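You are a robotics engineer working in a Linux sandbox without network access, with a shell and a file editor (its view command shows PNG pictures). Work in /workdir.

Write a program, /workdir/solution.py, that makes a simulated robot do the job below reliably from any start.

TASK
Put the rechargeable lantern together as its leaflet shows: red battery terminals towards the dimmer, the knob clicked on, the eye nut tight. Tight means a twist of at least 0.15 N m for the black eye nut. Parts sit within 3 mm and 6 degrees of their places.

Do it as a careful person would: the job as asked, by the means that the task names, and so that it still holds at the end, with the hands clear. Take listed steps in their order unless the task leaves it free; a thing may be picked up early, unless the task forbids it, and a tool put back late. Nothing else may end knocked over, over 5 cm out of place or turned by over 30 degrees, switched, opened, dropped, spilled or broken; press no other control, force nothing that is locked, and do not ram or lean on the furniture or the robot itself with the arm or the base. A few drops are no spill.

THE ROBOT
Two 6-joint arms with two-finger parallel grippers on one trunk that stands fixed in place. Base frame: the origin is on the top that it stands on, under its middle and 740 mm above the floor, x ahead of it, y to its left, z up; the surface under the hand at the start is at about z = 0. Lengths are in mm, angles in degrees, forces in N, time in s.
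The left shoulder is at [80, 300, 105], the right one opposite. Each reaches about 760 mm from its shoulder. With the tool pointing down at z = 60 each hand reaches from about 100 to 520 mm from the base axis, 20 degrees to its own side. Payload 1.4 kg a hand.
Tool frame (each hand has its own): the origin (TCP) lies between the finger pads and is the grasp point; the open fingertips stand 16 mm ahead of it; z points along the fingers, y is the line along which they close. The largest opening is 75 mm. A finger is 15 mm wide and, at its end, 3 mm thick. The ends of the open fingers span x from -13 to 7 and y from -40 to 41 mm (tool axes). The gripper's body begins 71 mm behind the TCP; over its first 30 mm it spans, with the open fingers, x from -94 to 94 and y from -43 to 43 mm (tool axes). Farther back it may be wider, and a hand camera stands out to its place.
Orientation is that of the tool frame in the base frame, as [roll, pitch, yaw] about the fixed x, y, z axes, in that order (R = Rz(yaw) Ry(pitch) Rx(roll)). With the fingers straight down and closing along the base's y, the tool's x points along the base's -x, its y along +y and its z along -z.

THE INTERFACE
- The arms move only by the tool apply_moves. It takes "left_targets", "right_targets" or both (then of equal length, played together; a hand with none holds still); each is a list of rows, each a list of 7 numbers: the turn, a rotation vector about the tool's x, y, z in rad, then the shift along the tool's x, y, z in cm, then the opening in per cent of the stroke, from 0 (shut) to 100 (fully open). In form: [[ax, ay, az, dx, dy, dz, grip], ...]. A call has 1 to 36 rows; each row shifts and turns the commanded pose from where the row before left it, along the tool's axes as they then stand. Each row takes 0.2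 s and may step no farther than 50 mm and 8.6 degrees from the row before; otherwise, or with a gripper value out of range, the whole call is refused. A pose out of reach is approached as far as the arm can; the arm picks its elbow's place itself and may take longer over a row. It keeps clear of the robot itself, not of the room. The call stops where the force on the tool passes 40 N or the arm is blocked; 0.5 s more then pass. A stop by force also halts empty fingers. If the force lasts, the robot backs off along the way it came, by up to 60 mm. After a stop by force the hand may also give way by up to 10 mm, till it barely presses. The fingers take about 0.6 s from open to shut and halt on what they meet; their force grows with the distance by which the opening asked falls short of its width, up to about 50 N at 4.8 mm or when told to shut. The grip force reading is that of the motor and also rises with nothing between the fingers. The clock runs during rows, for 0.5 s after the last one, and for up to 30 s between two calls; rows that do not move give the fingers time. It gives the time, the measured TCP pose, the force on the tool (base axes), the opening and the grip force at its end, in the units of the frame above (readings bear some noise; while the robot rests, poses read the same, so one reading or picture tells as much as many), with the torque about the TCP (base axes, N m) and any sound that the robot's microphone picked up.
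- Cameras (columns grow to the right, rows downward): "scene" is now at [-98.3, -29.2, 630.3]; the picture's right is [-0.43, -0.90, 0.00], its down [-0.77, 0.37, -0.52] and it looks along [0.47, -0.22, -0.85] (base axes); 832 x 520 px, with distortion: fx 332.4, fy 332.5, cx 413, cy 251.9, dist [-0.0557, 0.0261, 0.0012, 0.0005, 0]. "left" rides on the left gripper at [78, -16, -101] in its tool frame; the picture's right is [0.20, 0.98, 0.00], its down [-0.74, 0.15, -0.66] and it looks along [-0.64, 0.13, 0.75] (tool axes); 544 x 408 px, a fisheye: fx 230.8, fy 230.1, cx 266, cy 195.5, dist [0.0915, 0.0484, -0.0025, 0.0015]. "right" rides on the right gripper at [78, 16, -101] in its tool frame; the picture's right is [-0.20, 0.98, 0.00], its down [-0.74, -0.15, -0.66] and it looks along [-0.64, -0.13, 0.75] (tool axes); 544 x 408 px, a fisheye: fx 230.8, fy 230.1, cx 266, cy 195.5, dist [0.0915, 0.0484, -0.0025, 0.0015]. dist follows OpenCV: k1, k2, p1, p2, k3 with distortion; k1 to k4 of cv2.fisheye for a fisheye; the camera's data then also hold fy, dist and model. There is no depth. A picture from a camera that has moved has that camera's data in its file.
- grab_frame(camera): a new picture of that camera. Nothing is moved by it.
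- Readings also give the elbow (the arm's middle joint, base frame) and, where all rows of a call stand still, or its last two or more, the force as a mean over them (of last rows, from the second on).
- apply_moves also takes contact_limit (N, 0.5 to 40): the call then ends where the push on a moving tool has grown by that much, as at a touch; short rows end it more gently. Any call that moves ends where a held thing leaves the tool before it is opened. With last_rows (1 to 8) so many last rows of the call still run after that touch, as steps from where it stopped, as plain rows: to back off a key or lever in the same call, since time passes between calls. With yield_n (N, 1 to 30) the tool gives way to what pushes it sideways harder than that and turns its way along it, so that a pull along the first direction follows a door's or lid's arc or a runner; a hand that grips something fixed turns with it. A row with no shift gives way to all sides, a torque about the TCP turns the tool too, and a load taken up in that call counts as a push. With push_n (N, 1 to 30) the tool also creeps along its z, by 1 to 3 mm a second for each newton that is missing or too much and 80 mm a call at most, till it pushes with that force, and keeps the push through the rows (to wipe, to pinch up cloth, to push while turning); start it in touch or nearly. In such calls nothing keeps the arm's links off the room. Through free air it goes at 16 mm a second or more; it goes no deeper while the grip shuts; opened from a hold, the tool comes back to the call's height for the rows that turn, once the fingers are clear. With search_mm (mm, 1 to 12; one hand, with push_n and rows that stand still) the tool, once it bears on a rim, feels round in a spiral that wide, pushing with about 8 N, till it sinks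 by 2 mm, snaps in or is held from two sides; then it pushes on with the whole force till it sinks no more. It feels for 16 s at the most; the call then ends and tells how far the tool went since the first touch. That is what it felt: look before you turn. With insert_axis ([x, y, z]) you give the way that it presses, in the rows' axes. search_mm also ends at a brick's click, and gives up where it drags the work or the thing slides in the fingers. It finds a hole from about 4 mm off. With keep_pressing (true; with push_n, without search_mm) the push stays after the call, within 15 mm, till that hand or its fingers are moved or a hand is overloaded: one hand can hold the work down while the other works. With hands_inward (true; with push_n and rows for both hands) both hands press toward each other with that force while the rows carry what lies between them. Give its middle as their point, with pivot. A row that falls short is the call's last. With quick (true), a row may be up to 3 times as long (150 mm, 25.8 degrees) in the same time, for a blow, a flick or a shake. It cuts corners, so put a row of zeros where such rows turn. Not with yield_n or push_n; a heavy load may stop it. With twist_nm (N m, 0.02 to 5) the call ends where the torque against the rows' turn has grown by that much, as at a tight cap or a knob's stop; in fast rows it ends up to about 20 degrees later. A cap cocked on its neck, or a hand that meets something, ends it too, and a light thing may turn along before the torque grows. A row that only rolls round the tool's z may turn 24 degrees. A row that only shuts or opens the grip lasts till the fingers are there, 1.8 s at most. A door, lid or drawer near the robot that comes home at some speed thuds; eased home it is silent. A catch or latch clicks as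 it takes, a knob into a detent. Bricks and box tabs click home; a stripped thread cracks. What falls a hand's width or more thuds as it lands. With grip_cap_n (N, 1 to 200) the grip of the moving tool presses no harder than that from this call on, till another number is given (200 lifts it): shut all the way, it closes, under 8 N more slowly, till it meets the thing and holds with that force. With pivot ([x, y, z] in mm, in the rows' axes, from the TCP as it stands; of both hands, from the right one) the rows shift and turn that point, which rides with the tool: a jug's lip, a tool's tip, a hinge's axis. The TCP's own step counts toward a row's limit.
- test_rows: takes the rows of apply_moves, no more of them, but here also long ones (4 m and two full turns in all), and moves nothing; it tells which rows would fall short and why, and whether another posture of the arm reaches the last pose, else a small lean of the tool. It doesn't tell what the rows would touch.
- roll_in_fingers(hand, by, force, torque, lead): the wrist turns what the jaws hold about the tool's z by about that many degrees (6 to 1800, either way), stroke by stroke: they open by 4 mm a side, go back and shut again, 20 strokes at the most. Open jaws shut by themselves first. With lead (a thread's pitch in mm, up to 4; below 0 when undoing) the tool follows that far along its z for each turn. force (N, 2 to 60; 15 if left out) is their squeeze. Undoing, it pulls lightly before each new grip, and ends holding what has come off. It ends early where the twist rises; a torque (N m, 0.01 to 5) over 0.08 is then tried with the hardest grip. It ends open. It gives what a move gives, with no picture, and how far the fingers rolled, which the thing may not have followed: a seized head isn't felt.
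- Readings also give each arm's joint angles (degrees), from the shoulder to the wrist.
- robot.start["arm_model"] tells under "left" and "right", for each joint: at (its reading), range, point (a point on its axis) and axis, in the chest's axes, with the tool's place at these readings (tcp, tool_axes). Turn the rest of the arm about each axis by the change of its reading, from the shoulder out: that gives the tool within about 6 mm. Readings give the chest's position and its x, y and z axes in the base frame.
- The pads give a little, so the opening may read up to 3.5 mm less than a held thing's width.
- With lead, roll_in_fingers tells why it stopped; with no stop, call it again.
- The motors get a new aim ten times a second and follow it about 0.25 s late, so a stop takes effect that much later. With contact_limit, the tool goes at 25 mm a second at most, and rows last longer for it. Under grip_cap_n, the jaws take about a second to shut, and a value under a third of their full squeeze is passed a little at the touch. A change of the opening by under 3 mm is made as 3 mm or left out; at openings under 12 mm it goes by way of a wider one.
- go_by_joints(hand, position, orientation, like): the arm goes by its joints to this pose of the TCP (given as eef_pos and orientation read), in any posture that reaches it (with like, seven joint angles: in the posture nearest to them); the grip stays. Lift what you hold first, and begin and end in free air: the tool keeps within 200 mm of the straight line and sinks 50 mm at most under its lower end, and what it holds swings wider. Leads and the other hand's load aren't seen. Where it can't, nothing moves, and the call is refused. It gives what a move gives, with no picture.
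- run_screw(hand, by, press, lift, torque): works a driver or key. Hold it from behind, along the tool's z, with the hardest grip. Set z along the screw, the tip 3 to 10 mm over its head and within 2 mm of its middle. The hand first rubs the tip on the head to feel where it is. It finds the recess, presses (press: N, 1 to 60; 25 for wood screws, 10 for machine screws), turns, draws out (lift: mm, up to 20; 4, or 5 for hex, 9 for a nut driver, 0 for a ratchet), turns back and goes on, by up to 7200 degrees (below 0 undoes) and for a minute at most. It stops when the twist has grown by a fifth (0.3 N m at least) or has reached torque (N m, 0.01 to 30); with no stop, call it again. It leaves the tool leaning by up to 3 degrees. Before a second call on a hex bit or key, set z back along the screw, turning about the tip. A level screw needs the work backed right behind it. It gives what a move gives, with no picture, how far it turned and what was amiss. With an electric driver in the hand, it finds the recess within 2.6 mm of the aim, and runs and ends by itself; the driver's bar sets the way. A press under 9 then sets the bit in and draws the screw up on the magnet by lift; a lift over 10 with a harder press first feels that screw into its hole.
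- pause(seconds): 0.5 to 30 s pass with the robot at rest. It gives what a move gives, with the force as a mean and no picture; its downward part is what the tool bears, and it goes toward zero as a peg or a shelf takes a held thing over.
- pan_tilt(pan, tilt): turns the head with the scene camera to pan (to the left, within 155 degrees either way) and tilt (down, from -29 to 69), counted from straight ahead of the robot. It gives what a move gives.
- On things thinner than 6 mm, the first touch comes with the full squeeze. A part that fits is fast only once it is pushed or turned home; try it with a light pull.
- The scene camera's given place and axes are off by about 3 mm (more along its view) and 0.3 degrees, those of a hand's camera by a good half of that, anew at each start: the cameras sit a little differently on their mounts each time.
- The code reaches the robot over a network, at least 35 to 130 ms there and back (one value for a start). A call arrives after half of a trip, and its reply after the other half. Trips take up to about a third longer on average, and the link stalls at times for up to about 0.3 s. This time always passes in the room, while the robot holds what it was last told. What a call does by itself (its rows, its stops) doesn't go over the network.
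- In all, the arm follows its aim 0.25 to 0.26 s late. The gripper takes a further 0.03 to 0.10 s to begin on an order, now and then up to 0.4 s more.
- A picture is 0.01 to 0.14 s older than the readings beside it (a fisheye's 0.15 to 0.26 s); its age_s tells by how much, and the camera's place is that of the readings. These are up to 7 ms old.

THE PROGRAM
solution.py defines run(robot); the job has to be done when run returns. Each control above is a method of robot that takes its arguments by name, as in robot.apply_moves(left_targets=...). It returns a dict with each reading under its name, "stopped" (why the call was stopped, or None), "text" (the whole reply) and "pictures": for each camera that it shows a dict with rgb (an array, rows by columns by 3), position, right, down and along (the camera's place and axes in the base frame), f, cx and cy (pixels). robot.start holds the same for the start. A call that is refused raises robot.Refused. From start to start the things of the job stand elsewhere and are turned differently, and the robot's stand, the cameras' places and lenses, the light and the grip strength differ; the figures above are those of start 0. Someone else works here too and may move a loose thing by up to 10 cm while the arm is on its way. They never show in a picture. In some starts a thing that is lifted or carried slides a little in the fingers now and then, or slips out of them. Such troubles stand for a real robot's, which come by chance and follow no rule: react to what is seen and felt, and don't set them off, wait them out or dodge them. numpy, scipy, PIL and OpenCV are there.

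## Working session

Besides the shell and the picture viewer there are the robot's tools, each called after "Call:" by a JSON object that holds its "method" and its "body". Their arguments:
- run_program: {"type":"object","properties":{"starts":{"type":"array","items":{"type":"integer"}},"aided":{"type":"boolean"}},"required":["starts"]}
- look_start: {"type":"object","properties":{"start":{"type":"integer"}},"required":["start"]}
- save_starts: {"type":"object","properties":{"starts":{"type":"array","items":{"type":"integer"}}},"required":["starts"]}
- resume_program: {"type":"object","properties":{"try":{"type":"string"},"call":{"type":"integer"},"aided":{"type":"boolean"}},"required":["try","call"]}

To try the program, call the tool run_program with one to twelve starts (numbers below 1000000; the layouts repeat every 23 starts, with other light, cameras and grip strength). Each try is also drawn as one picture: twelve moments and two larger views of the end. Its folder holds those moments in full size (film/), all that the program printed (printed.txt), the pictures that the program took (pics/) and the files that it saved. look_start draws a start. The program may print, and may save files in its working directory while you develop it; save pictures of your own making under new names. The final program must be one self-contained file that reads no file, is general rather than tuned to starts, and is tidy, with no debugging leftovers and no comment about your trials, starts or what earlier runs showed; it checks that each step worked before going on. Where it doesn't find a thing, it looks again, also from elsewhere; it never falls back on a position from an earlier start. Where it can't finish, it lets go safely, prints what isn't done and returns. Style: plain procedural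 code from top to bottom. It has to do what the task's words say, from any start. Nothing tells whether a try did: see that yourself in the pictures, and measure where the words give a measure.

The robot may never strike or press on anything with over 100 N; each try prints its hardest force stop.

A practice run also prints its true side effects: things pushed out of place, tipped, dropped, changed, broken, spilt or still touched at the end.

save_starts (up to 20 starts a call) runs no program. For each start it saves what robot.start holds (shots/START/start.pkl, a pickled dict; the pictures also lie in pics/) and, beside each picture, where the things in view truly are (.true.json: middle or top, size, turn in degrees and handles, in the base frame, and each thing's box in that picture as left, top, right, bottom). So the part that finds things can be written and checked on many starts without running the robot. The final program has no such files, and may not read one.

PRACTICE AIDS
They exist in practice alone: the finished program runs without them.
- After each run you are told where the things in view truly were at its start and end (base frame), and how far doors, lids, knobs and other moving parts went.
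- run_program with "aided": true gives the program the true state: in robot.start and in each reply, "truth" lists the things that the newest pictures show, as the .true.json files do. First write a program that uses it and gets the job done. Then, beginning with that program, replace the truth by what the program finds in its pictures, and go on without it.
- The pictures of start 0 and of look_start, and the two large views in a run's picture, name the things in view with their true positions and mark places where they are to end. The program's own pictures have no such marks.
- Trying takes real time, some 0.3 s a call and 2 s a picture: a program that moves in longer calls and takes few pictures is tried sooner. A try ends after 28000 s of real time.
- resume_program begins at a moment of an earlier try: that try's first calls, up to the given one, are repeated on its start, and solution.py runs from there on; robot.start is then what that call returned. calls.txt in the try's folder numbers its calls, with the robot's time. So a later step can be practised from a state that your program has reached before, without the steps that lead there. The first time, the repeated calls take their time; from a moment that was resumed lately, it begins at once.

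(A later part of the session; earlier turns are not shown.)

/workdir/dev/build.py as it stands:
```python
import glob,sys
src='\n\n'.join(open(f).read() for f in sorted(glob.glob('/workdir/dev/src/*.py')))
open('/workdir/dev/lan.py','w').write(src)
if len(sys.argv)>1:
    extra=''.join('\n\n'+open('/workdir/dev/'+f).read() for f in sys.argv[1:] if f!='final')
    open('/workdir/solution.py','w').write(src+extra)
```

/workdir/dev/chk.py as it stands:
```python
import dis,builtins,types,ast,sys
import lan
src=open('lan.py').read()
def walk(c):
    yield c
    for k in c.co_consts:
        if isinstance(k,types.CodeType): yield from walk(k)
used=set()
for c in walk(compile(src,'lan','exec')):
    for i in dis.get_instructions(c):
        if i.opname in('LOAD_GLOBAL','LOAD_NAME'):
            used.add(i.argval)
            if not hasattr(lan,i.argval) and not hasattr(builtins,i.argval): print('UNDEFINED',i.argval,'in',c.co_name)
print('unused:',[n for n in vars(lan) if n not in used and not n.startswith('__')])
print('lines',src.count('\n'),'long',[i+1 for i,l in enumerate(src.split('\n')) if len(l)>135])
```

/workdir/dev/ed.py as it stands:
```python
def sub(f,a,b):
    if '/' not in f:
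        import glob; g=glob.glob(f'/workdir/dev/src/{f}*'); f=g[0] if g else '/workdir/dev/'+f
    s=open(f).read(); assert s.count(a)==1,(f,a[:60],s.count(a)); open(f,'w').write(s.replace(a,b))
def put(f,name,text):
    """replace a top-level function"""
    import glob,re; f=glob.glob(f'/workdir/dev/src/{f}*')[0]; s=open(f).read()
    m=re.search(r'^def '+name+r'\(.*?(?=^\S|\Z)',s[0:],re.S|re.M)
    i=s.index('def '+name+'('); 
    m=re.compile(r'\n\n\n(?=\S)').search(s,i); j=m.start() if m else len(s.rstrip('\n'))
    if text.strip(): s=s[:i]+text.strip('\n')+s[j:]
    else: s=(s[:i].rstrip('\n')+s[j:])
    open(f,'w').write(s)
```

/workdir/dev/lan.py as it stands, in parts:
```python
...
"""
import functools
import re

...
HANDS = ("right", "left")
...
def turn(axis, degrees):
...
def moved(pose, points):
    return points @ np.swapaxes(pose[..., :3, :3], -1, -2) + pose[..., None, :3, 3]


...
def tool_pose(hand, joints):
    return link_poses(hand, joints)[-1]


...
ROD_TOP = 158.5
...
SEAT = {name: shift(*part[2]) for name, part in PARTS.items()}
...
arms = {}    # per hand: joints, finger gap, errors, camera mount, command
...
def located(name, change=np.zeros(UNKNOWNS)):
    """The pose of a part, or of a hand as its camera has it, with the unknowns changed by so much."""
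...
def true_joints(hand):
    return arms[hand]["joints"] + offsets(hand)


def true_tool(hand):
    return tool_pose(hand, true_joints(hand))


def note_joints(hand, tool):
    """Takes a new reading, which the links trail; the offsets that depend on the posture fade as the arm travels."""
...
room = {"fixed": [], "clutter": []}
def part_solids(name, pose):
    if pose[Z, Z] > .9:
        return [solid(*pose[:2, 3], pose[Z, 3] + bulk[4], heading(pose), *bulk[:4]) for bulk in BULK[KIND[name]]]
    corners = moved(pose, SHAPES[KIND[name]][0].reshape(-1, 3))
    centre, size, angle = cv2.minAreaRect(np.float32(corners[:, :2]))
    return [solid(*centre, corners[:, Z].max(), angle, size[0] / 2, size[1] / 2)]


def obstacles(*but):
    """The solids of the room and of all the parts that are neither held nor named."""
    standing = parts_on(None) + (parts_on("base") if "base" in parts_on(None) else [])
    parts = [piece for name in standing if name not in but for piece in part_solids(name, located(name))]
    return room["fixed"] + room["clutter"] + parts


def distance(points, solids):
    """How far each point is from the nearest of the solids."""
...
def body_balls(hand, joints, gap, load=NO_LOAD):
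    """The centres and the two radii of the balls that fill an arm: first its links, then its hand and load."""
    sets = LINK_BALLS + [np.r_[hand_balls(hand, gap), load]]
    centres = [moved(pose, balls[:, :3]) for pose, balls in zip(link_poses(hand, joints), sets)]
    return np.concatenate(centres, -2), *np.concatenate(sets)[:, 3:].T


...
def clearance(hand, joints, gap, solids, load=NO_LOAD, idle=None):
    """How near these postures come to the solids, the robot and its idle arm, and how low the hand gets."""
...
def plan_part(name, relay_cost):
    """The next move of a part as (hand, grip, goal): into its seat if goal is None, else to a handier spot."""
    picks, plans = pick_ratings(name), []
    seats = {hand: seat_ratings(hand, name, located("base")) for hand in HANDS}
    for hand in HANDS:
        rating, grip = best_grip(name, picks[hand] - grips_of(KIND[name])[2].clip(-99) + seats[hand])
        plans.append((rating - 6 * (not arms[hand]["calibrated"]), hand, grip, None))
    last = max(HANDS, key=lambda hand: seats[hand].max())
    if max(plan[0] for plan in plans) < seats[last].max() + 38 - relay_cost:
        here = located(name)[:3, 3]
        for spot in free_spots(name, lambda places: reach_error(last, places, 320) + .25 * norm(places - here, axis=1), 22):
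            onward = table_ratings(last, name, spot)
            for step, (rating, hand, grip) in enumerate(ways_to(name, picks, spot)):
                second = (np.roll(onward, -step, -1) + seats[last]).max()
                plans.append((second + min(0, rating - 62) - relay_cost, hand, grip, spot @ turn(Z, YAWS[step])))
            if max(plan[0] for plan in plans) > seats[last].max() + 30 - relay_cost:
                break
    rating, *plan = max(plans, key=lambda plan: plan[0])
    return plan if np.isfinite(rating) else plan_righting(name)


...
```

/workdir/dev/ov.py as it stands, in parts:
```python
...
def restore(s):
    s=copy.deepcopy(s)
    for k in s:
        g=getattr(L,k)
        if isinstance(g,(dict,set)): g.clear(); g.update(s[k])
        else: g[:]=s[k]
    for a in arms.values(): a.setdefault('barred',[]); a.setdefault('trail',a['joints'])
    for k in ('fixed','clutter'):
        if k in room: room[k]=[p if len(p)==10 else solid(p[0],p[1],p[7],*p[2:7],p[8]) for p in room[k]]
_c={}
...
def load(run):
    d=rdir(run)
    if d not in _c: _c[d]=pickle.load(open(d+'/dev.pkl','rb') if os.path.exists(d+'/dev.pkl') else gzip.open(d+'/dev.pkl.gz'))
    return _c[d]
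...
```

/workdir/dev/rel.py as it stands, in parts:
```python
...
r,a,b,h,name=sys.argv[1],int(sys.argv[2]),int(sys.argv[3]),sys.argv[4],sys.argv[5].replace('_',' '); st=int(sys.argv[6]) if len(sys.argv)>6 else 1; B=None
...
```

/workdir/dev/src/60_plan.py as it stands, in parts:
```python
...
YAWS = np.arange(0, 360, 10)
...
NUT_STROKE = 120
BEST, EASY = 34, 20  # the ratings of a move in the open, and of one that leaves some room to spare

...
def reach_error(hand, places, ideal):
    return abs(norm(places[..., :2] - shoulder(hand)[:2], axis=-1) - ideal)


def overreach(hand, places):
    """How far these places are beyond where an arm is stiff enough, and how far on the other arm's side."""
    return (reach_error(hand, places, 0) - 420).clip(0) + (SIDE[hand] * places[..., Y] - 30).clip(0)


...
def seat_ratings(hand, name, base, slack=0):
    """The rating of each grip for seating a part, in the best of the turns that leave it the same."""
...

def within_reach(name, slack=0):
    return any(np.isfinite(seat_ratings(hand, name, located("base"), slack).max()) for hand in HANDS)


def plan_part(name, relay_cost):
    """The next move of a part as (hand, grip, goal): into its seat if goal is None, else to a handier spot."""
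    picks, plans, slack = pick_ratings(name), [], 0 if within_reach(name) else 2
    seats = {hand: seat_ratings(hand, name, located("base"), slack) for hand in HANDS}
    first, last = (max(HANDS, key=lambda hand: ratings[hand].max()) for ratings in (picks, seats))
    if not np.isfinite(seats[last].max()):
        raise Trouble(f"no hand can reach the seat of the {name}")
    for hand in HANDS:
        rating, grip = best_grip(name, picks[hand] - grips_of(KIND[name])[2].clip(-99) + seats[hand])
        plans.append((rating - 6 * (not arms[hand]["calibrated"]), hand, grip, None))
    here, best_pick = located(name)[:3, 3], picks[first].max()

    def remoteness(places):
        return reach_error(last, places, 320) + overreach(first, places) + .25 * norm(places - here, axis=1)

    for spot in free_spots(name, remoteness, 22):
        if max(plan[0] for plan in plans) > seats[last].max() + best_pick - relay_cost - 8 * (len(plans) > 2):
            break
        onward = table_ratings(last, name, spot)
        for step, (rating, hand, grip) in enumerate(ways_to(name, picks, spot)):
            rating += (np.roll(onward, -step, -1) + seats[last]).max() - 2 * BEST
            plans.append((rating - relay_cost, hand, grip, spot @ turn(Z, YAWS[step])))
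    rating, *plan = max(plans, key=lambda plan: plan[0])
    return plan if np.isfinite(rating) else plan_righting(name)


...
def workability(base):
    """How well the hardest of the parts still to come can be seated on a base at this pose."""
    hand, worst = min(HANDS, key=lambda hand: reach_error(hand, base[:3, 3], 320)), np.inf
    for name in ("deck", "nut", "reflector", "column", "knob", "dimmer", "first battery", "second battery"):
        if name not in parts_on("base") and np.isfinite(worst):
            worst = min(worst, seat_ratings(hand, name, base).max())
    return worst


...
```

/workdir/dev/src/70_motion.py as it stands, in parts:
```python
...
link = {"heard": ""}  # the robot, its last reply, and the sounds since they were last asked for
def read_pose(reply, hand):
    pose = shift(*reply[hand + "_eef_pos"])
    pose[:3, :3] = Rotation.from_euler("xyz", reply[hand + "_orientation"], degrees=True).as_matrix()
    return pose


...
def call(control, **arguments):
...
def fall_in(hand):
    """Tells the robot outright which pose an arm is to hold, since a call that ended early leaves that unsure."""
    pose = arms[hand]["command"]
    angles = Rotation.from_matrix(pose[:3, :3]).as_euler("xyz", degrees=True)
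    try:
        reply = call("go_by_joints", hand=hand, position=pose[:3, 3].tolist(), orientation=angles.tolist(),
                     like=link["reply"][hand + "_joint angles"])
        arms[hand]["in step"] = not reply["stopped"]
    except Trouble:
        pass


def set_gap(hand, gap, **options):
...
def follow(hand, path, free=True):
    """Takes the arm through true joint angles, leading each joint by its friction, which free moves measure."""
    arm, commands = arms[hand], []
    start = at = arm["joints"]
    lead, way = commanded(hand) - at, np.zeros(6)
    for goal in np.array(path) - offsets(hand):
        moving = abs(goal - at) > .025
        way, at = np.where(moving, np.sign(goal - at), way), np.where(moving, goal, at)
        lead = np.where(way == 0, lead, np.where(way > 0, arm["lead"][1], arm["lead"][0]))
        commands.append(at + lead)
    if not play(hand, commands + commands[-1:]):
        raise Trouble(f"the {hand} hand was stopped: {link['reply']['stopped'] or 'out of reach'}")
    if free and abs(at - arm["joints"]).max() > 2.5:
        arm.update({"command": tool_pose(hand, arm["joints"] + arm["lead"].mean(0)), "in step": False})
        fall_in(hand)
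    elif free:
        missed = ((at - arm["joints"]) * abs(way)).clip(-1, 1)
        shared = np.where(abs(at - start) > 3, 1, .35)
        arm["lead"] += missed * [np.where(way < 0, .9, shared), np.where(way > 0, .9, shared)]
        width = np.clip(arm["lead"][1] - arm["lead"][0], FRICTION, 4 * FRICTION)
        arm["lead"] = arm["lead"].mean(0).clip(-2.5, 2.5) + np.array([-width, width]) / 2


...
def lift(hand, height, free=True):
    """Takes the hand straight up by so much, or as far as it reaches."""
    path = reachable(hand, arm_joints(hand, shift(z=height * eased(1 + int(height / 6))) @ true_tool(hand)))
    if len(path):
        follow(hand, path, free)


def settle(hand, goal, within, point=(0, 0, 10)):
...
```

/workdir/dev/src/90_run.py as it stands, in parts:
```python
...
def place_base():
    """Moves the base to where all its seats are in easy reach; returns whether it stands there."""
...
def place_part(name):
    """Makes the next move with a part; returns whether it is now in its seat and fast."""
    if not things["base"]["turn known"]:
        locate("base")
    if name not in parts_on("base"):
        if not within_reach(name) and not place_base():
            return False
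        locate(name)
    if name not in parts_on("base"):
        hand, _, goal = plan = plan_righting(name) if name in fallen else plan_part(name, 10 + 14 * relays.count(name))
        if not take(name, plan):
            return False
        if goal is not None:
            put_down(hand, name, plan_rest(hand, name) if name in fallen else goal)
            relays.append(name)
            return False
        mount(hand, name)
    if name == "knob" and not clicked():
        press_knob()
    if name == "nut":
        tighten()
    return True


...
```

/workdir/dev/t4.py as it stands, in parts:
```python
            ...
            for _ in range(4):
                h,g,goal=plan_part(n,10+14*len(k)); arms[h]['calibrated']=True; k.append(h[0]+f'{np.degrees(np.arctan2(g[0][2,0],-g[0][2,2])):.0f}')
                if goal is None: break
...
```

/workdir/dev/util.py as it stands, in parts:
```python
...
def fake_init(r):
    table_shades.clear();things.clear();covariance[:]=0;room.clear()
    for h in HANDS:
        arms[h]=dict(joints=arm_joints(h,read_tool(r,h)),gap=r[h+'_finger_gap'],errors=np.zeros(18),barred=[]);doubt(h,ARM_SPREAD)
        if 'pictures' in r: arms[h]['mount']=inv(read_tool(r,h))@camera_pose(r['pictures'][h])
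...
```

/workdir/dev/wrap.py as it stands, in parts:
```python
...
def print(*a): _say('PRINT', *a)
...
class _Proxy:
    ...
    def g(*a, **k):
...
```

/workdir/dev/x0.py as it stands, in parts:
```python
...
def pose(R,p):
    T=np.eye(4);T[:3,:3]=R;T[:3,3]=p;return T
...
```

```bash
cd /workdir/dev && python3 - <<'E'
from ed import *
sub('70','''    if free and abs(at - arm["joints"]).max() > 2.5:
        arm.update({"command": tool_pose(hand, arm["joints"] + arm["lead"].mean(0)), "in step": False})
        fall_in(hand)
    elif free:
''','''    if free:
        arm["in step"] &= abs(at - arm["joints"]).max() < 2.5
''')
sub('60','''BEST, EASY = 34, 20  # the ratings of a move in the open, and of one that leaves some room to spare''','''BEST, EASY = 38, 20  # the ratings of a move in the open, and of one that leaves some room to spare''')
sub('60','''    here, best_pick = located(name)[:3, 3], picks[first].max()

    def remoteness(places):
        return reach_error(last, places, 320) + overreach(first, places) + .25 * norm(places - here, axis=1)
''','''
    def remoteness(places):
        return reach_error(last, places, 320) + overreach(first, places) + .25 * norm(places - located(name)[:3, 3], axis=1)
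''')
sub('60','''seats[last].max() + best_pick - relay_cost - 8''','''seats[last].max() + BEST - relay_cost - 8''')
sub('60','''            rating += (np.roll(onward, -step, -1) + seats[last]).max() - 2 * BEST
            plans.append((rating - relay_cost, hand, grip, spot @ turn(Z, YAWS[step])))''','''            second = (np.roll(onward, -step, -1) + seats[last]).max()
            plans.append((second + min(0, rating - 62) - relay_cost, hand, grip, spot @ turn(Z, YAWS[step])))''')
sub('85','''    if len(path):
        lift(hand, 5 * np.minimum(*clearance(hand, path, arms[hand]["gap"], obstacles(), *load)).clip(max=12).argmax())''','''    if len(path):
        space = np.minimum(*clearance(hand, path, arms[hand]["gap"], obstacles(), *load))
        with contextlib.suppress(Trouble):
            lift(hand, 5 * space.clip(max=12).argmax())''')
sub('10','import functools\n','import contextlib\nimport functools\n')
sub('70','''    try:
        reply = call("go_by_joints", hand=hand, position=pose[:3, 3].tolist(), orientation=angles.tolist(),
                     like=link["reply"][hand + "_joint angles"])
        arms[hand]["in step"] = not reply["stopped"]
    except Trouble:
        pass
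''','''    with contextlib.suppress(Trouble):
        reply = call("go_by_joints", hand=hand, position=pose[:3, 3].tolist(), orientation=angles.tolist(),
                     like=link["reply"][hand + "_joint angles"])
        arms[hand]["in step"] = not reply["stopped"]
''')
sub('util.py','room.clear()','room.clear();room.update(fixed=[],clutter=[])')
sub('ov.py',"a.setdefault('barred',[]);","a.setdefault('barred',[]); a.setdefault('in step',True);")
sub('t4.py',"k.append(h[0]+f'{np.degrees(np.arctan2(g[0][2,0],-g[0][2,2])):.0f}')","ov_=max(overreach(h,p[:3,3]) for p in (located(n),located('base') if goal is None else goal)); k.append(h[0]+f'{np.degrees(np.arctan2(g[0][2,0],-g[0][2,2])):.0f}'+(f'({ov_:.0f})' if ov_>60 else ''))")
E
python3 build.py; python3 chk.py; (python3 t4.py 0 1 2 3 4 5 6 7 8 9 10 11 > ../tmp/a.txt & python3 t4.py 12 13 14 15 16 17 18 19 20 21 22 > ../tmp/b.txt; wait); cat ../tmp/a.txt ../tmp/b.txt
```

```text
unused: ['run']
lines 2437 long [1057, 1063, 1288, 1545, 1891, 2204]
0 miss[] base [ 373. -157.] r [344, 553] w inf 0s | fir:r-0 sec:r40 dim:r-5>r-40 dec:r-55 kno:r5 ref:r20 col:r-20 glo:r-40(149)>r-25 hoo:r-20 nut:r-35 4s
1 miss[] base [ 329. -145.] r [310, 519] w inf 0s | fir:r15 sec:r35 dim:l-5>r-40 dec:r30 kno:r20 ref:r20 col:r-35(156)>r-20 glo:r-25 hoo:r-25(113)>r-15 nut:r-30 5s
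2 miss[] base [ 381. -195.] r [337, 589] w inf 0s | fir:r-0>r-50 sec:r-15>r10 dim:r-40 dec:l-5>r25 kno:r-5 ref:r20 col:r-20 glo:r-30(115)>r-25 hoo:r-50(241)>r-20 nut:r-35 7s
3 miss[] base [ 390. -203.] r [343, 601] w inf 0s | fir:l-5>r-50 sec:r5 dim:r-5>r-40 dec:r25 kno:r10 ref:r-20(99)>r20 col:r-25 glo:r-25(61) hoo:r-20 nut:r-30 5s
4 miss[] base [379.   8.] r [443, 432] w inf 0s | fir:l-25(96)>l-50 sec:l-0 dim:l-50 dec:l30 kno:l15 ref:r25 col:r-30 glo:r-30 hoo:r-25 nut:r-35(159)>l-45 4s
5 miss[] base [330. -45.] r [371, 438] w inf 0s | fir:l-25(70)>r10 sec:r10 dim:l20 dec:r-5>r25 kno:r-5(78) ref:r-30>r20 col:r-25 glo:r-30 hoo:r-20 nut:r-40 10s
6 miss[] base [ 327. -456.] r [309, 801] w inf 0s | fir:r15 sec:r10 dim:r-40 dec:r25 kno:r-5 ref:r20 col:r-20 glo:r-40(158)>r-25 hoo:r-15 nut:r-25(113)>r-30 4s
7 miss['knob'] base [428. -73.] r [432, 523] w inf 0s | fir:l-5>r35 sec:l-5>l-50(147) dim:l-5>r-40 dec:l-5>r30 ref:l-5>r25 col:r-30 glo:r-30 hoo:l-5>r-25 nut:r-45 7s
8 miss[] base [ 269. -378.] r [223, 709] w inf 0s | fir:r20>r10 sec:r10 dim:r-35 dec:r30 kno:r10 ref:r25 col:r-25(93) glo:r-30(99) hoo:r-20 nut:r-20 3s
9 miss[] base [ 404. -128.] r [384, 549] w inf 0s | fir:r-0 sec:r-0 dim:l-5>r-40 dec:r25 kno:r-5 ref:r25 col:r-25(65) glo:r-35(138)>r-30 hoo:r-20 nut:r-40 4s
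10 miss[] base [ 189. -180.] r [176, 497] w inf 0s | fir:l-0>r15 sec:r5 dim:r-40 dec:l-5>r-50 kno:l30>r-5 ref:r-45 col:r-30 glo:r-35 hoo:r-20 nut:r10>r-25>r-25>r-25>LOOP 23s
11 miss[] base [ 381. -149.] r [354, 551] w inf 0s | fir:r-0>r15 sec:r5 dim:r-40 dec:r-55 kno:r25 ref:r-25(121)>r20 col:r-25 glo:r-45(178)>r-25 hoo:r-50(239)>r-20 nut:r-35 6s
12 miss[] base [ 250. -228.] r [203, 561] w inf 0s | fir:r-5>r35 sec:r35 dim:l-10>r10 dec:r30 kno:r-5 ref:r-20(84)>r30 col:r-25 glo:r-30 hoo:r-20 nut:FAIL 5s
13 miss[] base [ 308. -117.] r [308, 485] w inf 0s | fir:r25>r10 sec:r-5>r35 dim:r-40 dec:r-55 kno:l-5>r-40 ref:r20 col:r-20 glo:r-25 hoo:r-30(134)>r-15 nut:r-30 5s
14 miss[] base [ 189. -111.] r [228, 430] w inf 0s | fir:r15 sec:r40 dim:r-5>l-40(92) dec:r30 kno:l-0(92) ref:r25 col:r-30(119)>r-25 glo:r-30 hoo:r-15 nut:r5(60)>l-45(92) 4s
15 miss[] base [277.   8.] r [376, 363] w inf 0s | fir:r15 sec:l15 dim:r-40 dec:r30 kno:r-0 ref:r20 col:r-25 glo:r-30 hoo:r-20 nut:r-35 3s
16 miss[] base [364. -42.] r [398, 457] w inf 0s | fir:l-30(111)>r10 sec:r-5>r-50 dim:r-40 dec:l35 kno:l-5>r-5 ref:r20(82) col:r-25 glo:r-30 hoo:r-20 nut:r-40 8s
17 miss[] base [ 422. -151.] r [391, 578] w inf 0s | fir:r-0 sec:r-5>r-45 dim:r-40 dec:r25 kno:r15 ref:r25 col:r-25(100) glo:r-30 hoo:r-20(82) nut:r-40 3s
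18 miss[] base [ 452. -258.] r [394, 681] w inf 0s | fir:r15 sec:r-20(86)>r35 dim:r15 dec:r-55 kno:r-5 ref:r20 col:r-25 glo:r-30 hoo:r-20 nut:r-30(111)>r-40 3s
19 miss[] base [231. -74.] r [283, 411] w inf 0s | fir:l-20>l-50 sec:l-15>r-50 dim:l-10>r-5 dec:l30 kno:l-5 ref:l25 col:l-25 glo:r-25 hoo:l-20 nut:l-45 6s
20 miss[] base [ 554. -247.] r [496, 737] w inf 0s | fir:r-5>r-5>r-5>r-5>LOOP sec:l-5>r-55(77) dim:r-5>r-40(77) dec:r-5>r40(77) kno:r-40(90) ref:r-15(70)>r30(77) col:r-35(77) glo:r-40(77) hoo:r-30(147)>r-30(77) nut:r-50(77) 9s
21 miss[] base [ 301. -168.] r [274, 526] w inf 0s | fir:r-0 sec:r-45 dim:r-35 dec:r30 kno:l-5>r-5 ref:r20 col:r-20 glo:r-25 hoo:r-15 nut:r-20 3s
22 miss[] base [ 381. -125.] r [365, 532] w inf 0s | fir:r-5>r-50 sec:r10 dim:l-5>r-40 dec:r-5>r30 kno:r-5 ref:r-25(121)>r20 col:r-25(70) glo:r-25 hoo:r-20 nut:r-35 6s
```

```bash
cd /workdir/dev && python3 - <<'E'
from ed import *
sub('60','and np.isfinite(worst):','and worst > -np.inf:')
sub('60','''def within_reach(name, slack=0):
    return any(np.isfinite(seat_ratings(hand, name, located("base"), slack).max()) for hand in HANDS)''','''def best_seating(name):
    return max(seat_ratings(hand, name, located("base")).max() for hand in HANDS)''')
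sub('60','0 if within_reach(name) else 2','2 * (best_seating(name) < EASY / 2)')
sub('90','if not within_reach(name) and not place_base():','if best_seating(name) < EASY / 2 and not place_base():')
E
python3 build.py; (python3 t4.py 0 1 2 3 4 5 6 7 8 9 10 11 > ../tmp/a.txt & python3 t4.py 12 13 14 15 16 17 18 19 20 21 22 > ../tmp/b.txt; wait); cat ../tmp/a.txt ../tmp/b.txt
```

```text
0 miss[] base [ 373. -157.] r [344, 553] w 16 2s | fir:r-0 sec:r40 dim:r-5>r-40 dec:r-55 kno:r5 ref:r20 col:r-20 glo:r-40(149)>r-25 hoo:r-20 nut:r-35 6s
1 miss[] base [ 329. -145.] r [310, 519] w 23 1s | fir:r15 sec:r35 dim:l-5>r-40 dec:r30 kno:r20 ref:r20 col:r-35(156)>r-20 glo:r-25 hoo:r-25(113)>r-15 nut:r-30 5s
2 miss[] base [ 381. -195.] r [337, 589] w 22 1s | fir:r-0>r-50 sec:r-15>r10 dim:r-40 dec:l-5>r25 kno:r-5 ref:r20 col:r-20 glo:r-30(115)>r-25 hoo:r-50(241)>r-20 nut:r-35 8s
3 miss[] base [ 390. -203.] r [343, 601] w 21 1s | fir:l-5>r-50 sec:r5 dim:r-5>r-40 dec:r25 kno:r10 ref:r-20(99)>r20 col:r-25 glo:r-25(61) hoo:r-20 nut:r-30 6s
4 miss[] base [379.   8.] r [443, 432] w 8 -> right [ 260. -540.] turn 24 w 22 10s | fir:l-25(96)>r-50 sec:r10 dim:l-5>r-40 dec:l-5>r30 kno:l-5>r-5 ref:r20 col:r-20 glo:r-25 hoo:r-15 nut:r-35(159)>r-30 16s
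5 miss[] base [330. -45.] r [371, 438] w 14 10s | fir:l-25(70)>r10 sec:r10 dim:l20 dec:r-5>r25 kno:r-5(78) ref:r-30>r20 col:r-25 glo:r-30 hoo:r-20 nut:r-40 20s
6 miss[] base [ 327. -456.] r [309, 801] w 22 1s | fir:r15 sec:r10 dim:r-40 dec:r25 kno:r-5 ref:r20 col:r-20 glo:r-40(158)>r-25 hoo:r-15 nut:r-25(113)>r-30 4s
7 miss['knob'] base [428. -73.] r [432, 523] w 14 10s | fir:l-5>r35 sec:l-5>l-50(147) dim:l-5>r-40 dec:l-5>r30 ref:l-5>r25 col:r-30 glo:r-30 hoo:l-5>r-25 nut:r-45 17s
8 miss[] base [ 269. -378.] r [223, 709] w -inf -> right [   0. -620.] turn 5 w 24 10s | fir:r15>r35 sec:r5 dim:r-40 dec:r30 kno:r25 ref:r30 col:r-25(93) glo:r-30(99)>r-25 hoo:r-15 nut:r-30 14s
9 miss[] base [ 404. -128.] r [384, 549] w 14 11s | fir:r-0 sec:r-0 dim:l-5>r-40 dec:r25 kno:r-5 ref:r25 col:r-25(65) glo:r-35(138)>r-30 hoo:r-20 nut:r-40 15s
10 miss[] base [ 189. -180.] r [176, 497] w -inf -> right [ 260. -160.] turn 3 w 19 11s | fir:l-0>r15 sec:r5 dim:r-40 dec:l-5>r30 kno:l30>r-5 ref:r25 col:r-25 glo:r-30 hoo:r-15 nut:r-30 17s
11 miss[] base [ 381. -149.] r [354, 551] w 23 1s | fir:r-0>r15 sec:r5 dim:r-40 dec:r-55 kno:r25 ref:r-25(121)>r20 col:r-25 glo:r-45(178)>r-25 hoo:r-50(239)>r-20 nut:r-35 7s
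12 miss[] base [ 250. -228.] r [203, 561] w -inf -> right [ 220. -580.] turn 22 w 22 11s | fir:r-5>r-50 sec:r5 dim:r-40(62) dec:r-55 kno:r-5 ref:r20(84) col:r-20 glo:r-25 hoo:r-15 nut:r-30 14s
13 miss[] base [ 308. -117.] r [308, 485] w 19 2s | fir:r25>r10 sec:r-5>r35 dim:r-40 dec:r-55 kno:l-5>r-40 ref:r20 col:r-20 glo:r-25 hoo:r-30(134)>r-15 nut:r-30 7s
14 miss[] base [ 189. -111.] r [228, 430] w -inf -> right [ 300. -500.] turn 20 w 22 10s | fir:r15 sec:r10 dim:r-40 dec:r30 kno:l-5>r-5 ref:r20 col:r-30(119)>r-20 glo:r-25 hoo:r-15 nut:r-30(60) 13s
15 miss[] base [277.   8.] r [376, 363] w 14 11s | fir:r15 sec:l15 dim:r-40 dec:r30 kno:r-0 ref:r20 col:r-25 glo:r-30 hoo:r-20 nut:r-35 15s
16 miss[] base [364. -42.] r [398, 457] w 19 2s | fir:l-30(111)>r10 sec:r-5>r-50 dim:r-40 dec:l35 kno:l-5>r-5 ref:r20(82) col:r-25 glo:r-30 hoo:r-20 nut:r-40 10s
17 miss[] base [ 422. -151.] r [391, 578] w 15 2s | fir:r-0 sec:r-5>r-45 dim:r-40 dec:r25 kno:r15 ref:r25 col:r-25(100) glo:r-30 hoo:r-20(82) nut:r-40 5s
18 miss[] base [ 452. -258.] r [394, 681] w 12 8s | fir:r15 sec:r-20(86)>r35 dim:r15 dec:r-55 kno:r-5 ref:r20 col:r-25 glo:r-30 hoo:r-20 nut:r-30(111)>r-40 12s
19 miss[] base [231. -74.] r [283, 411] w 14 10s | fir:l-20>l-50 sec:l-15>r-50 dim:l-10>r-5 dec:l30 kno:l-5 ref:l25 col:l-25 glo:r-25 hoo:l-20 nut:l-45 16s
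20 miss[] base [ 554. -247.] r [496, 737] w 2 -> right [ 300. -360.] turn 5 w 23 10s | fir:r-0 sec:l-5>r-45 dim:r-5>r-40 dec:r30 kno:r10(90) ref:r25(70) col:r-20 glo:r-25 hoo:r-30(147)>r-15 nut:r-30 16s
21 miss[] base [ 301. -168.] r [274, 526] w 14 12s | fir:r-0 sec:r-45 dim:r-35 dec:r30 kno:l-5>r-5 ref:r20 col:r-20 glo:r-25 hoo:r-15 nut:r-20 16s
22 miss[] base [ 381. -125.] r [365, 532] w 22 1s | fir:r-5>r-50 sec:r10 dim:l-5>r-40 dec:r-5>r30 kno:r-5 ref:r-25(121)>r20 col:r-25(70) glo:r-25 hoo:r-20 nut:r-35 8s
```

```bash
cd /workdir/dev && cat rel.py; W=200 ./lg 25_122 490 800 | grep -v -E "push_in|line_up|let_go|TROUBLE" | head -60
```

```text
from ov import *
# rel.py run from to hand name [step]: true part pose relative to its seat (base axes), base pose, force in base-part axes
KN=dict(base='lantern base', battery='battery', dimmer='switch', deck='deck', knob='knob', reflector='reflector', column='column', globe='globe', hood='hood', nut='eye nut')
r,a,b,h,name=sys.argv[1],int(sys.argv[2]),int(sys.argv[3]),sys.argv[4],sys.argv[5].replace('_',' '); st=int(sys.argv[6]) if len(sys.argv)>6 else 1; B=None
for n,k,kw,c in load(r)['calls']:
    t=c.get('truth')
    if t: B=([x for x in t if 'lantern base' in x['name']] or [B])[0]
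    if t and a<=n<=b and h+'_eef_pos' in c and (n-a)%st==0:
        P=[x for x in t if KN[KIND[name]] in x['name']]
        if not P: continue
        x=min(P,key=lambda x:norm(np.array(x['centre'])-c[h+'_eef_pos']))
        F=shift(*B['centre'][:2])@turn(Z,B['yaw'])@SEAT[name]
        d=moved(inv(F),np.array([x['centre'],c[h+'_eef_pos']]))
        print(n,'d',d[0,:2].round(1),'foot',x['foot_top_z'][0]-SEAT[name][2,3],'yaw',int((x['yaw']-B['yaw']+180)%360-180),'tilt',x['tilt'],'base',[int(v) for v in B['centre'][:2]],int(B['yaw']),'hand',d[1].round(1),'F',(F[:3,:3].T@c[h+'_ft_force']).round().astype(int))
[ 491] pick(right,reflector,(<-5.7,2.1,16.4,-20>,(0.6,0,44,None,0)))
[ 497] settle(right,<433.1,81.2,41.4,-20>,2) err [ 0.46 1. -1.38] [ 0.01 -0.02 0.12]
[ 499] settle(right,<433.0,81.1,16.4,-20>,1.1) err [0.18 0.48 0.11] [0.06 0.03 0.03]
[ 500] refine(right,reflector,6) -> True q0.93 s5 <438.5,78.9,-0.0,-0>
[ 501] set_gap(right,0){'grip_cap_n': 35} gap 42.9 force 31.3
[ 503] check_hold(right,reflector) -> right q0.86 s3 d[ 0.45 -0.36 0.01 0.54 -0.46 -0.07] held [-0.58 0.17 16.98] mid [437.74 79. 56.58] yaw -0 tilt 0.2 TRUE [442.0, 78.0, 55.0] -110.0 1
[ 503] mount(right,reflector)
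[ 507] check_hold(right,reflector) -> right q0.88 s4 d[-0.13 -0.07 0.4 0.3 0.66 -0.08] held [-0.5 0.29 16.58] mid [ 379.82 -335.63 177.02] yaw 70 tilt 1.0 TRUE [382.0, -335.0, 178.0] -40.0 1
[ 508] sight(right,globe) -> False m0.35 q0.42 s3 <307.4,-167.7,-0.0,-0>
[ 510] -> 160.0 
[ 512] settle(right,<374.6,-339.9,82.2,51>,2,[0, 0, 17]) err [-0.24 0.01 0.34] [0.13 0.31 0.3 ]
[ 513] check_hold(right,reflector) -> right q0.89 s2 d[ 0.02 0.09 0.21 0.48 0.23 -0.05] held [-0.39 0.19 16.39] mid [ 378.79 -334.86 74.12] yaw 69 tilt 1.0 TRUE [382.0, -335.0, 74.0] -41.0 1
[ 513] refine(right,base) -> True q0.91 s3 <379.0,-334.8,-0.0,-90>
[ 517] settle(right,<374.5,-339.6,79.9,51>,0.8,[0, 0, 17]) err [ 0.53 0.99 -0.72] [0.08 0.18 0.1 ]
[ 517] -> <374.5,-339.6,61.9,51> 
[ 517] feel_in(right,reflector,<374.5,-339.6,61.9,51>,14,0.6,0)
[ 567] -> False 
[ 569] settle(right,<374.5,-339.6,81.9,51>,2,[0, 0, 16]) err [-0.69 0.68 -1.08] [ 0.14 0.03 -0.23]
[ 570] check_hold(right,reflector) -> right q0.95 s1 d[-0.04 -0.01 0.17 0.19 0.35 -0.04] held [-0.33 0.22 16.24] mid [ 378.08 -333.92 72.6 ] yaw 70 tilt 0.9 TRUE [382.0, -333.0, 72.0] -40.0 1
[ 570] refine(right,base) -> True q0.91 s1 <378.9,-334.7,-0.0,-90>
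[ 574] settle(right,<374.4,-339.5,79.7,51>,0.8,[0, 0, 16]) err [ 0.03 0.08 -0.37] [ 0.06 -0.01 0.08]
[ 574] -> <374.4,-339.5,61.7,51> 
[ 574] feel_in(right,reflector,<374.4,-339.5,61.7,51>,14,0.6,0)
[ 624] -> False 
[ 626] settle(right,<374.4,-339.5,81.7,51>,2,[0, 0, 16]) err [-0.24 0.6 -0.58] [-0.1 0.02 -0.18]
[ 627] check_hold(right,reflector) -> right q0.90 s2 d[-0.07 -0.02 0.23 0.22 0.38 -0.16] held [-0.27 0.27 16. ] mid [ 378.52 -334. 73.17] yaw 70 tilt 0.9 TRUE [382.0, -334.0, 73.0] -40.0 2
[ 627] refine(right,base) -> True q0.89 s3 <379.2,-334.5,-0.0,-90>
[ 629] settle(right,<374.6,-339.3,79.4,51>,0.8,[0, 0, 16]) err [ 0.17 0.22 -0.35] [ 0.08 0.18 -0.12]
[ 629] -> <374.6,-339.3,61.4,51> 
[ 629] feel_in(right,reflector,<374.6,-339.3,61.4,51>,14,0.6,0)
[ 679] -> False 
[ 681] settle(right,<374.6,-339.3,81.4,51>,2,[0, 0, 16]) err [-0.01 0.12 -0.01] [-0.04 0.14 -0.13]
[ 682] check_hold(right,reflector) -> right q0.94 s2 d[-0.03 0.09 -0.02 0.41 0.29 0.02] held [-0.31 0.19 15.99] mid [ 378.86 -334.2 73.33] yaw 70 tilt 0.9 TRUE [383.0, -334.0, 73.0] -40.0 1
[ 682] refine(right,base) -> True q0.93 s3 <379.4,-334.3,-0.0,-91>
[ 685] settle(right,<374.7,-339.0,79.3,51>,0.8,[0, 0, 16]) err [-0.56 0.06 0.53] [-0.08 -0.02 -0.05]
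[ 685] -> <374.7,-339.0,61.3,51> 
[ 685] feel_in(right,reflector,<374.7,-339.0,61.3,51>,14,0.6,0)
[ 736] -> False 
[ 737] PRINT Trying again: the reflector does not go into its seat.
[ 737] recover()
[ 739] plan_rest(right,reflector)
[ 739] -> <300.0,-60.0,0.0,0> lean 0
[ 739] put_down(right,reflector,<300.0,-60.0,0.0,0>)
[ 743] check_hold(right,reflector) -> right q0.84 s0 d[ 0.03 0.03 0.14 0.14 -0.12 -0. ] held [-0.21 0.15 15.86] mid [297.9 -58.45 61.81] yaw -0 tilt 0.7 TRUE [302.0, -60.0, 58.0] -110.0 3
[ 744] settle(right,<293.5,-57.1,20.2,-18>,1.5) err [-0.02 0.23 0.1 ] [0.51 0.19 0.21]
[ 753] -> True errors [ 0.16 0.4 0.07 0.86 0.34 -0.36] [-2.13 0.41 0.74 0.32 0.01 0.06]
[ 753] plan_part(reflector,10)
[ 753] -> (right,(<-1.8,5.0,16.7,-70>,(0.6,0,44,None,0)),None) tilt 20/0
[ 753] pick(right,reflector,(<-1.8,5.0,16.7,-70>,(0.6,0,44,None,0)))
[ 758] settle(right,<301.2,-56.6,41.7,-70>,2) err [-1.1 0.14 -0.26] [-0.14 -0. 0.22]
[ 760] settle(right,<300.9,-56.8,16.7,-70>,1.1) err [-0.18 -0.04 0.19] [ 0.08 0.21 -0.02]
[ 761] refine(right,reflector,6) -> True q0.83 s6 <302.6,-61.9,0.0,-0>
[ 762] set_gap(right,0){'grip_cap_n': 35} gap 42.6 force 33.6
[ 764] check_hold(right,reflector) -> right q0.92 s2 d[-0.22 -0.32 0.43 0.19 -0.35 -0.02] held [-0.39 0.32 16.96] mid [302.98 -63.21 61.02] yaw -0 tilt 0.2 TRUE [307.0, -63.0, 60.0] -110.0 0
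[ 764] mount(right,reflector)
[ 768] check_hold(right,reflector) -> right q0.86 s5 d[-0.11 -0.01 0.49 0.62 0.34 -0. ] held [-0.25 0.43 16.49] mid [ 378.62 -336.3 175.63] yaw 119 tilt 1.3 TRUE [380.0, -336.0, 176.0] 10.0 2
[ 769] sight(right,globe) -> False m0.31 q0.45 s4 <307.3,-167.5,-0.1,0>
[ 771] -> 210.0 
[ 773] settle(right,<376.6,-338.1,82.5,51>,2,[0, 0, 17]) err [-0.01 -1.03 -0.79] [-0.04 0.12 0.17]
[ 774] check_hold(right,reflector) -> right q0.87 s1 d[ 0.02 -0.02 0.17 0.4 -0.03 -0.03] held [-0.17 0.42 16.36] mid [ 380.49 -335.11 73.1 ] yaw 121 tilt 0.8 TRUE [384.0, -335.0, 73.0] 11.0 1
```

```bash
cd /workdir/dev && python3 rel.py 25_122 516 567 right reflector 1 | head -40; python3 rel.py 25_122 774 800 right reflector 1; SKIP=zzz ./lg 25_122 517 530 | grep glide | cut -c1-140
```

```text
516 d [-1. -2.] foot 15.0 yaw 49 tilt 1 base [382, -334] -89 hand [ 6.8 -7.  33.6] F [-1 -1  0]
517 d [-1.  0.] foot 15.0 yaw 49 tilt 1 base [382, -334] -89 hand [ 4.4 -4.5 34.3] F [1 0 0]
518 d [-1.  1.] foot 9.0 yaw 49 tilt 1 base [382, -334] -89 hand [ 7.2 -4.4 27.4] F [0 1 3]
519 d [-1.  1.] foot 9.0 yaw 49 tilt 1 base [382, -334] -89 hand [ 5.3 -4.1 26.8] F [2 1 6]
520 d [-0. -2.] foot 10.0 yaw 49 tilt 1 base [382, -334] -89 hand [ 7.6 -6.7 29.1] F [ 1  0 -1]
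521 d [0. 1.] foot 9.0 yaw 49 tilt 2 base [382, -334] -89 hand [ 5.6 -3.8 27.1] F [ 1 -1  6]
522 d [-1. -1.] foot 10.0 yaw 49 tilt 1 base [382, -334] -89 hand [ 7.1 -6.1 28.9] F [ 0  1 -2]
523 d [0. 1.] foot 9.0 yaw 49 tilt 2 base [382, -334] -89 hand [ 5.8 -3.7 27.2] F [ 1 -1  4]
524 d [-1. -2.] foot 10.0 yaw 49 tilt 1 base [382, -334] -89 hand [ 4.5 -6.5 29.2] F [ 0 -1 -2]
525 d [-1.  1.] foot 9.0 yaw 49 tilt 1 base [382, -334] -89 hand [ 6.7 -4.5 27.4] F [ 0 -1  5]
526 d [-1. -2.] foot 10.0 yaw 49 tilt 1 base [382, -334] -89 hand [ 7.1 -7.  28.9] F [ 0  1 -2]
527 d [0. 1.] foot 9.0 yaw 49 tilt 2 base [382, -334] -89 hand [ 8.1 -4.2 27.4] F [-1  0  4]
528 d [-1. -1.] foot 10.0 yaw 49 tilt 1 base [382, -334] -89 hand [ 5.  -5.5 29.2] F [ 0  0 -2]
529 d [-1.  1.] foot 9.0 yaw 49 tilt 1 base [382, -334] -89 hand [ 5.1 -4.1 27.2] F [3 0 6]
530 d [-1.1 -3. ] foot 11.0 yaw 49 tilt 1 base [382, -334] -89 hand [ 7.1 -7.9 29.4] F [ 0  1 -2]
531 d [0. 1.] foot 9.0 yaw 49 tilt 2 base [382, -334] -89 hand [ 6.  -4.4 27.8] F [0 0 4]
532 d [-0. -1.] foot 11.0 yaw 49 tilt 1 base [382, -334] -89 hand [ 5.9 -6.  29.5] F [-2 -2 -1]
533 d [0. 1.] foot 9.0 yaw 49 tilt 2 base [382, -334] -89 hand [ 8.  -4.  27.1] F [1 0 6]
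534 d [-1. -2.] foot 12.0 yaw 49 tilt 1 base [382, -334] -89 hand [ 5.1 -6.9 30.5] F [ 1  0 -1]
535 d [-1.  1.] foot 9.0 yaw 49 tilt 2 base [382, -334] -89 hand [ 5.4 -4.1 27.3] F [2 0 5]
536 d [ 0.9 -3. ] foot 11.0 yaw 49 tilt 1 base [382, -334] -89 hand [ 8.8 -8.  30.2] F [-1  1 -2]
537 d [1. 1.] foot 9.0 yaw 49 tilt 2 base [382, -334] -89 hand [ 6.6 -4.2 28. ] F [ 1 -1  4]
538 d [-1.  0.] foot 11.0 yaw 49 tilt 1 base [382, -334] -89 hand [ 5.1 -5.3 29.1] F [-1 -2 -1]
539 d [-1.  2.] foot 9.0 yaw 49 tilt 1 base [382, -334] -89 hand [ 5.6 -3.5 27. ] F [ 1 -1  6]
540 d [-0. -2.] foot 11.0 yaw 49 tilt 1 base [382, -334] -89 hand [ 7.8 -7.1 30.1] F [ 0 -1 -1]
541 d [0. 2.] foot 9.0 yaw 49 tilt 2 base [382, -334] -89 hand [ 5.9 -3.8 27.4] F [2 1 5]
542 d [ 1. -1.] foot 10.0 yaw 49 tilt 1 base [382, -334] -89 hand [ 8.8 -6.6 28.9] F [-3 -2  0]
543 d [1. 1.] foot 9.0 yaw 49 tilt 2 base [382, -334] -89 hand [ 8.8 -4.3 27.5] F [0 0 5]
544 d [-2. -1.] foot 11.0 yaw 49 tilt 1 base [382, -334] -89 hand [ 4.1 -6.3 30.1] F [ 0  0 -2]
545 d [-1.  1.] foot 9.0 yaw 49 tilt 2 base [382, -334] -89 hand [ 4.9 -3.9 27.2] F [ 1 -1  5]
546 d [-0. -2.] foot 10.0 yaw 49 tilt 1 base [382, -334] -89 hand [ 7.9 -7.4 29.3] F [-1  1 -1]
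547 d [0. 2.] foot 9.0 yaw 49 tilt 2 base [382, -334] -89 hand [ 8.3 -4.1 27.6] F [-1  1  4]
548 d [ 1. -0.] foot 10.0 yaw 49 tilt 1 base [382, -334] -89 hand [ 6.7 -5.2 28.5] F [-1 -3 -1]
549 d [0. 2.] foot 9.0 yaw 49 tilt 1 base [382, -334] -89 hand [ 6.7 -3.5 27.1] F [ 1 -1  6]
550 d [-1. -2.] foot 11.0 yaw 49 tilt 1 base [382, -334] -89 hand [ 4.8 -6.6 30.2] F [ 0 -1 -2]
551 d [-1.  1.] foot 9.0 yaw 49 tilt 2 base [382, -334] -89 hand [ 5.5 -3.8 27.2] F [1 0 4]
552 d [ 0.9 -3. ] foot 11.0 yaw 49 tilt 1 base [382, -334] -89 hand [ 9.6 -7.7 30. ] F [-1  0 -1]
553 d [1. 1.] foot 9.0 yaw 49 tilt 2 base [382, -334] -89 hand [ 7.8 -4.3 27.9] F [0 0 4]
554 d [-1.  0.] foot 11.0 yaw 49 tilt 1 base [382, -334] -89 hand [ 4.7 -4.9 29.6] F [ 0  0 -2]
555 d [0. 2.] foot 9.0 yaw 49 tilt 1 base [382, -334] -89 hand [ 5.9 -3.5 26.8] F [2 0 6]
775 d [-1.  0.] foot 16.0 yaw 100 tilt 1 base [383, -333] -89 hand [ 4.  -3.4 35.6] F [1 2 0]
776 d [-0.  0.] foot 17.0 yaw 101 tilt 2 base [383, -333] -89 hand [ 6.5 -3.2 36. ] F [-1  0  0]
777 d [1. 1.] foot 16.0 yaw 100 tilt 1 base [383, -333] -89 hand [ 6.1 -2.8 35.6] F [1 1 0]
778 d [0. 1.] foot 7.0 yaw 101 tilt 1 base [383, -333] -89 hand [ 5.  -2.1 25.8] F [0 0 1]
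779 d [0. 2.] foot 6.0 yaw 100 tilt 2 base [383, -333] -89 hand [ 6.7 -2.1 25.4] F [1 1 4]
781 d [0. 2.] foot 6.0 yaw 100 tilt 2 base [383, -333] -89 hand [ 5.8 -1.9 25.7] F [0 0 2]
782 d [-0.  0.] foot 0.0 yaw 99 tilt 0 base [383, -333] -89 hand [ 5.7 -0.3 26.9] F [0 0 0]
783 d [-0.  0.] foot 0.0 yaw 99 tilt 0 base [383, -333] -89 hand [  4.4  -1.5 134.1] F [-2 -2 -1]
785 d [-0.  0.] foot 0.0 yaw 99 tilt 0 base [383, -333] -89 hand [-45.4 -42.8 168.7] F [-1  2  3]
788 d [-0.  0.] foot 0.0 yaw 99 tilt 0 base [383, -333] -89 hand [-177.8 -140.7  103.3] F [0 1 1]
790 d [-0.  0.] foot 0.0 yaw 99 tilt 0 base [383, -333] -89 hand [-177.8 -141.2  103.1] F [-2  1  0]
792 d [-0.  0.] foot 0.0 yaw 99 tilt 0 base [383, -333] -89 hand [-191.  -151.6   70. ] F [-1  1  1]
794 d [-0.  0.] foot 0.0 yaw 99 tilt 0 base [383, -333] -89 hand [-189.7 -152.3   37. ] F [0 0 2]
796 d [-0.  0.] foot 0.0 yaw 99 tilt 0 base [383, -333] -89 hand [-188.  -150.3   14.5] F [-1 -1  1]
798 d [-0.  0.] foot 0.0 yaw 99 tilt 0 base [383, -333] -89 hand [-187.8 -150.5   13.9] F [-1 -1  1]
799 d [-0.  0.] foot 0.0 yaw 99 tilt 0 base [383, -333] -89 hand [-185.2 -152.1   67.4] F [-1  1 -2]
[ 518] glide(right,<374.5,-339.6,69.9,51>,4){'free': False} err [ 0.86 -0.15 2.63] [-0.12 0.29 0.07]
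[ 519] glide(right,<374.5,-339.6,65.9,51>,4){'free': False} err [1.11 0.81 5.81] [-0.03 0.7 0.04]
[ 520] glide(right,<373.6,-340.2,75.7,51>,6){'free': False} err [-0.55 0.16 -1.8 ] [0.02 0.12 0. ]
[ 521] glide(right,<373.6,-340.2,65.7,51>,4){'free': False} err [2.1 0.44 5.9 ] [-0.49 0.49 -0.34]
[ 522] glide(right,<374.2,-340.2,75.7,51>,6){'free': False} err [-0.65 0.64 -2.09] [0.13 0.37 0.15]
[ 523] glide(right,<374.2,-340.2,65.7,51>,4){'free': False} err [1.47 0.33 5.97] [-0.49 0.67 -0.23]
[ 524] glide(right,<372.7,-339.2,75.6,51>,6){'free': False} err [ 0.24 0.69 -1.88] [0.22 0.2 0.09]
[ 525] glide(right,<372.7,-339.2,65.6,51>,4){'free': False} err [2.48 0.02 6.52] [-0.37 0.59 -0.2 ]
[ 526] glide(right,<372.5,-340.9,75.7,51>,6){'free': False} err [ 0.03 1.49 -2.15] [0.29 0.56 0.11]
[ 527] glide(right,<372.5,-340.9,65.7,51>,4){'free': False} err [2.68 0.6 6.41] [-0.4 1.08 -0.32]
[ 528] glide(right,<373.5,-339.3,75.7,51>,6){'free': False} err [ 0.26 0.35 -1.78] [0.31 0.56 0.26]
[ 529] glide(right,<373.5,-339.3,65.7,51>,4){'free': False} err [1.72 0.23 5.78] [-0.32 0.75 0.03]
[ 530] glide(right,<371.2,-339.9,75.7,51>,6){'free': False} err [ 0.39 0.53 -1.79] [-0.02 0.37 0.01]
```

```bash
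cd /workdir/dev && python3 - <<'E'
from ov import *
import ov
for d in sorted(glob.glob('/workdir/runs/02[345]_*')):
    if not os.path.exists(d+'/dev.pkl.gz'): continue
    D=load(d); st=None; best=None
    for n,k,kw,c in D['calls']:
        if 'state' in c: st=c['state']
        if st and st['things'].get('reflector',{}).get('on') in HANDS and k=='apply_moves':
            h=st['things']['reflector']['on']
            if h+'_targets' not in kw or kw[h+'_targets'][0][6]>0: continue
            restore(st); note_joints(h,read_pose(c,h)); p=inv(located('base')@SEAT['reflector'])@located('reflector')
            if norm(p[:2,3])<6 and (best is None or p[2,3]<best[0]) and not (d[-3:]=='122' and n>700):
                cs,r,_=body_balls(h,true_joints(h),arms[h]['gap']); o=''
                for part in ('base','knob','deck'):
                    dd=distance(cs,part_solids(part,located(part)))-r; i=dd.argmin(); o+=f" {part} {dd[i]:.1f} at {moved(inv(true_tool(h)),cs[i:i+1])[0].round()}"
                t=[x for x in c.get('truth',[]) if 'reflector' in x['name']]
                rod=moved(inv(true_tool(h))@located('base'),np.array([[0,0,ROD_TOP]]))[0]
                best=p[2,3],f"{n} true {t[0]['foot_top_z'][0]-47 if t else ''} F {c[h+'_ft_force'][2]} tilt {np.degrees(np.arctan2(true_tool(h)[2,0],-true_tool(h)[2,2])):.0f} rodtop {rod.round(1)}"+o
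    if best: print(d[-3:],'%.1f'%best[0],best[1])
    ov._c.clear()
E
```

```text
103 9.1 1404 true 7.0 F 0.2 tilt 21 rodtop [ 36.8   1.4 -78.4] base 17.8 at [ 2. 23. 15.] knob 5.6 at [ -6. -24.   6.] deck 5.4 at [ -2. -23.  15.]
108 6.8 1099 true 4.0 F 0.0 tilt 22 rodtop [ 38.    2.1 -81.3] base 17.8 at [  2. -23.  14.] knob 16.6 at [-17.  27. -18.] deck 2.5 at [ -2. -23.  15.]
111 7.8 1048 true 4.0 F 1.1 tilt 21 rodtop [ 39.8   1.1 -79.6] base 16.6 at [ 2. 23. 14.] knob 29.3 at [  6. -23.  14.] deck 2.6 at [ -2. -23.  15.]
t47 7.9 752 true 6.0 F -0.6 tilt 21 rodtop [ 37.7   0.6 -80.1] base 17.5 at [  2. -23.  14.] knob 7.7 at [-10. -25.  -5.] deck 3.1 at [-2. 23. 14.]
110 5.7 413 true 4.0 F 0.1 tilt 21 rodtop [ 38.1   1.7 -81. ] base 17.5 at [ 5. 24.  6.] knob 17.9 at [ 6. 23. 14.] deck 2.7 at [ -2. -23.  14.]
114 3.6 626 true 3.0 F 0.9 tilt 16 rodtop [ 29.1   1.  -87.3] base 14.7 at [ -6.  10. -76.] knob 14.0 at [  6. -23.  15.] deck 1.0 at [ -2. -23.  15.]
115 3.8 318 true 3.0 F 1.6 tilt 21 rodtop [ 38.6   1.2 -82.9] base 18.2 at [ 5. 24.  6.] knob 10.3 at [-10. -25.  -5.] deck 1.4 at [ -2. -23.  14.]
117 3.8 381 true 1.0 F 1.1 tilt 21 rodtop [ 38.7   2.9 -83.9] base 18.1 at [  2. -23.  14.] knob 13.9 at [-17. -27. -18.] deck 1.2 at [-2. 23. 15.]
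118 5.4 413 true 3.0 F -0.3 tilt 21 rodtop [ 36.    2.1 -83. ] base 18.1 at [ 4. 25. -5.] knob 8.5 at [-10.  25.  -5.] deck 2.1 at [ -2. -23.  14.]
119 6.9 443 true 4.0 F 0.6 tilt 25 rodtop [ 42.1   2.3 -77.8] base 16.5 at [-2. 23. 14.] knob 12.1 at [  6. -23.  14.] deck 3.9 at [ -2. -23.  15.]
121 6.2 308 true 5.0 F 3.9 tilt 21 rodtop [ 35.3   3.  -82.4] base 16.9 at [ 4. 25. -5.] knob 4.9 at [-10. -25.  -5.] deck 2.6 at [ -2. -23.  14.]
122 9.1 555 true 9.0 F 6.0 tilt 26 rodtop [ 43.9   2.6 -75.7] base 18.0 at [ 5. 24.  6.] knob 3.5 at [-11. -25.  -5.] deck 4.8 at [ -2. -23.  14.]
130 5.8 346 true 2.0 F 1.9 tilt 25 rodtop [ 43.4   0.4 -78.8] base 17.4 at [ -2. -23.  15.] knob 9.6 at [ 6. 23. 14.] deck 2.6 at [-2. 23. 14.]
```

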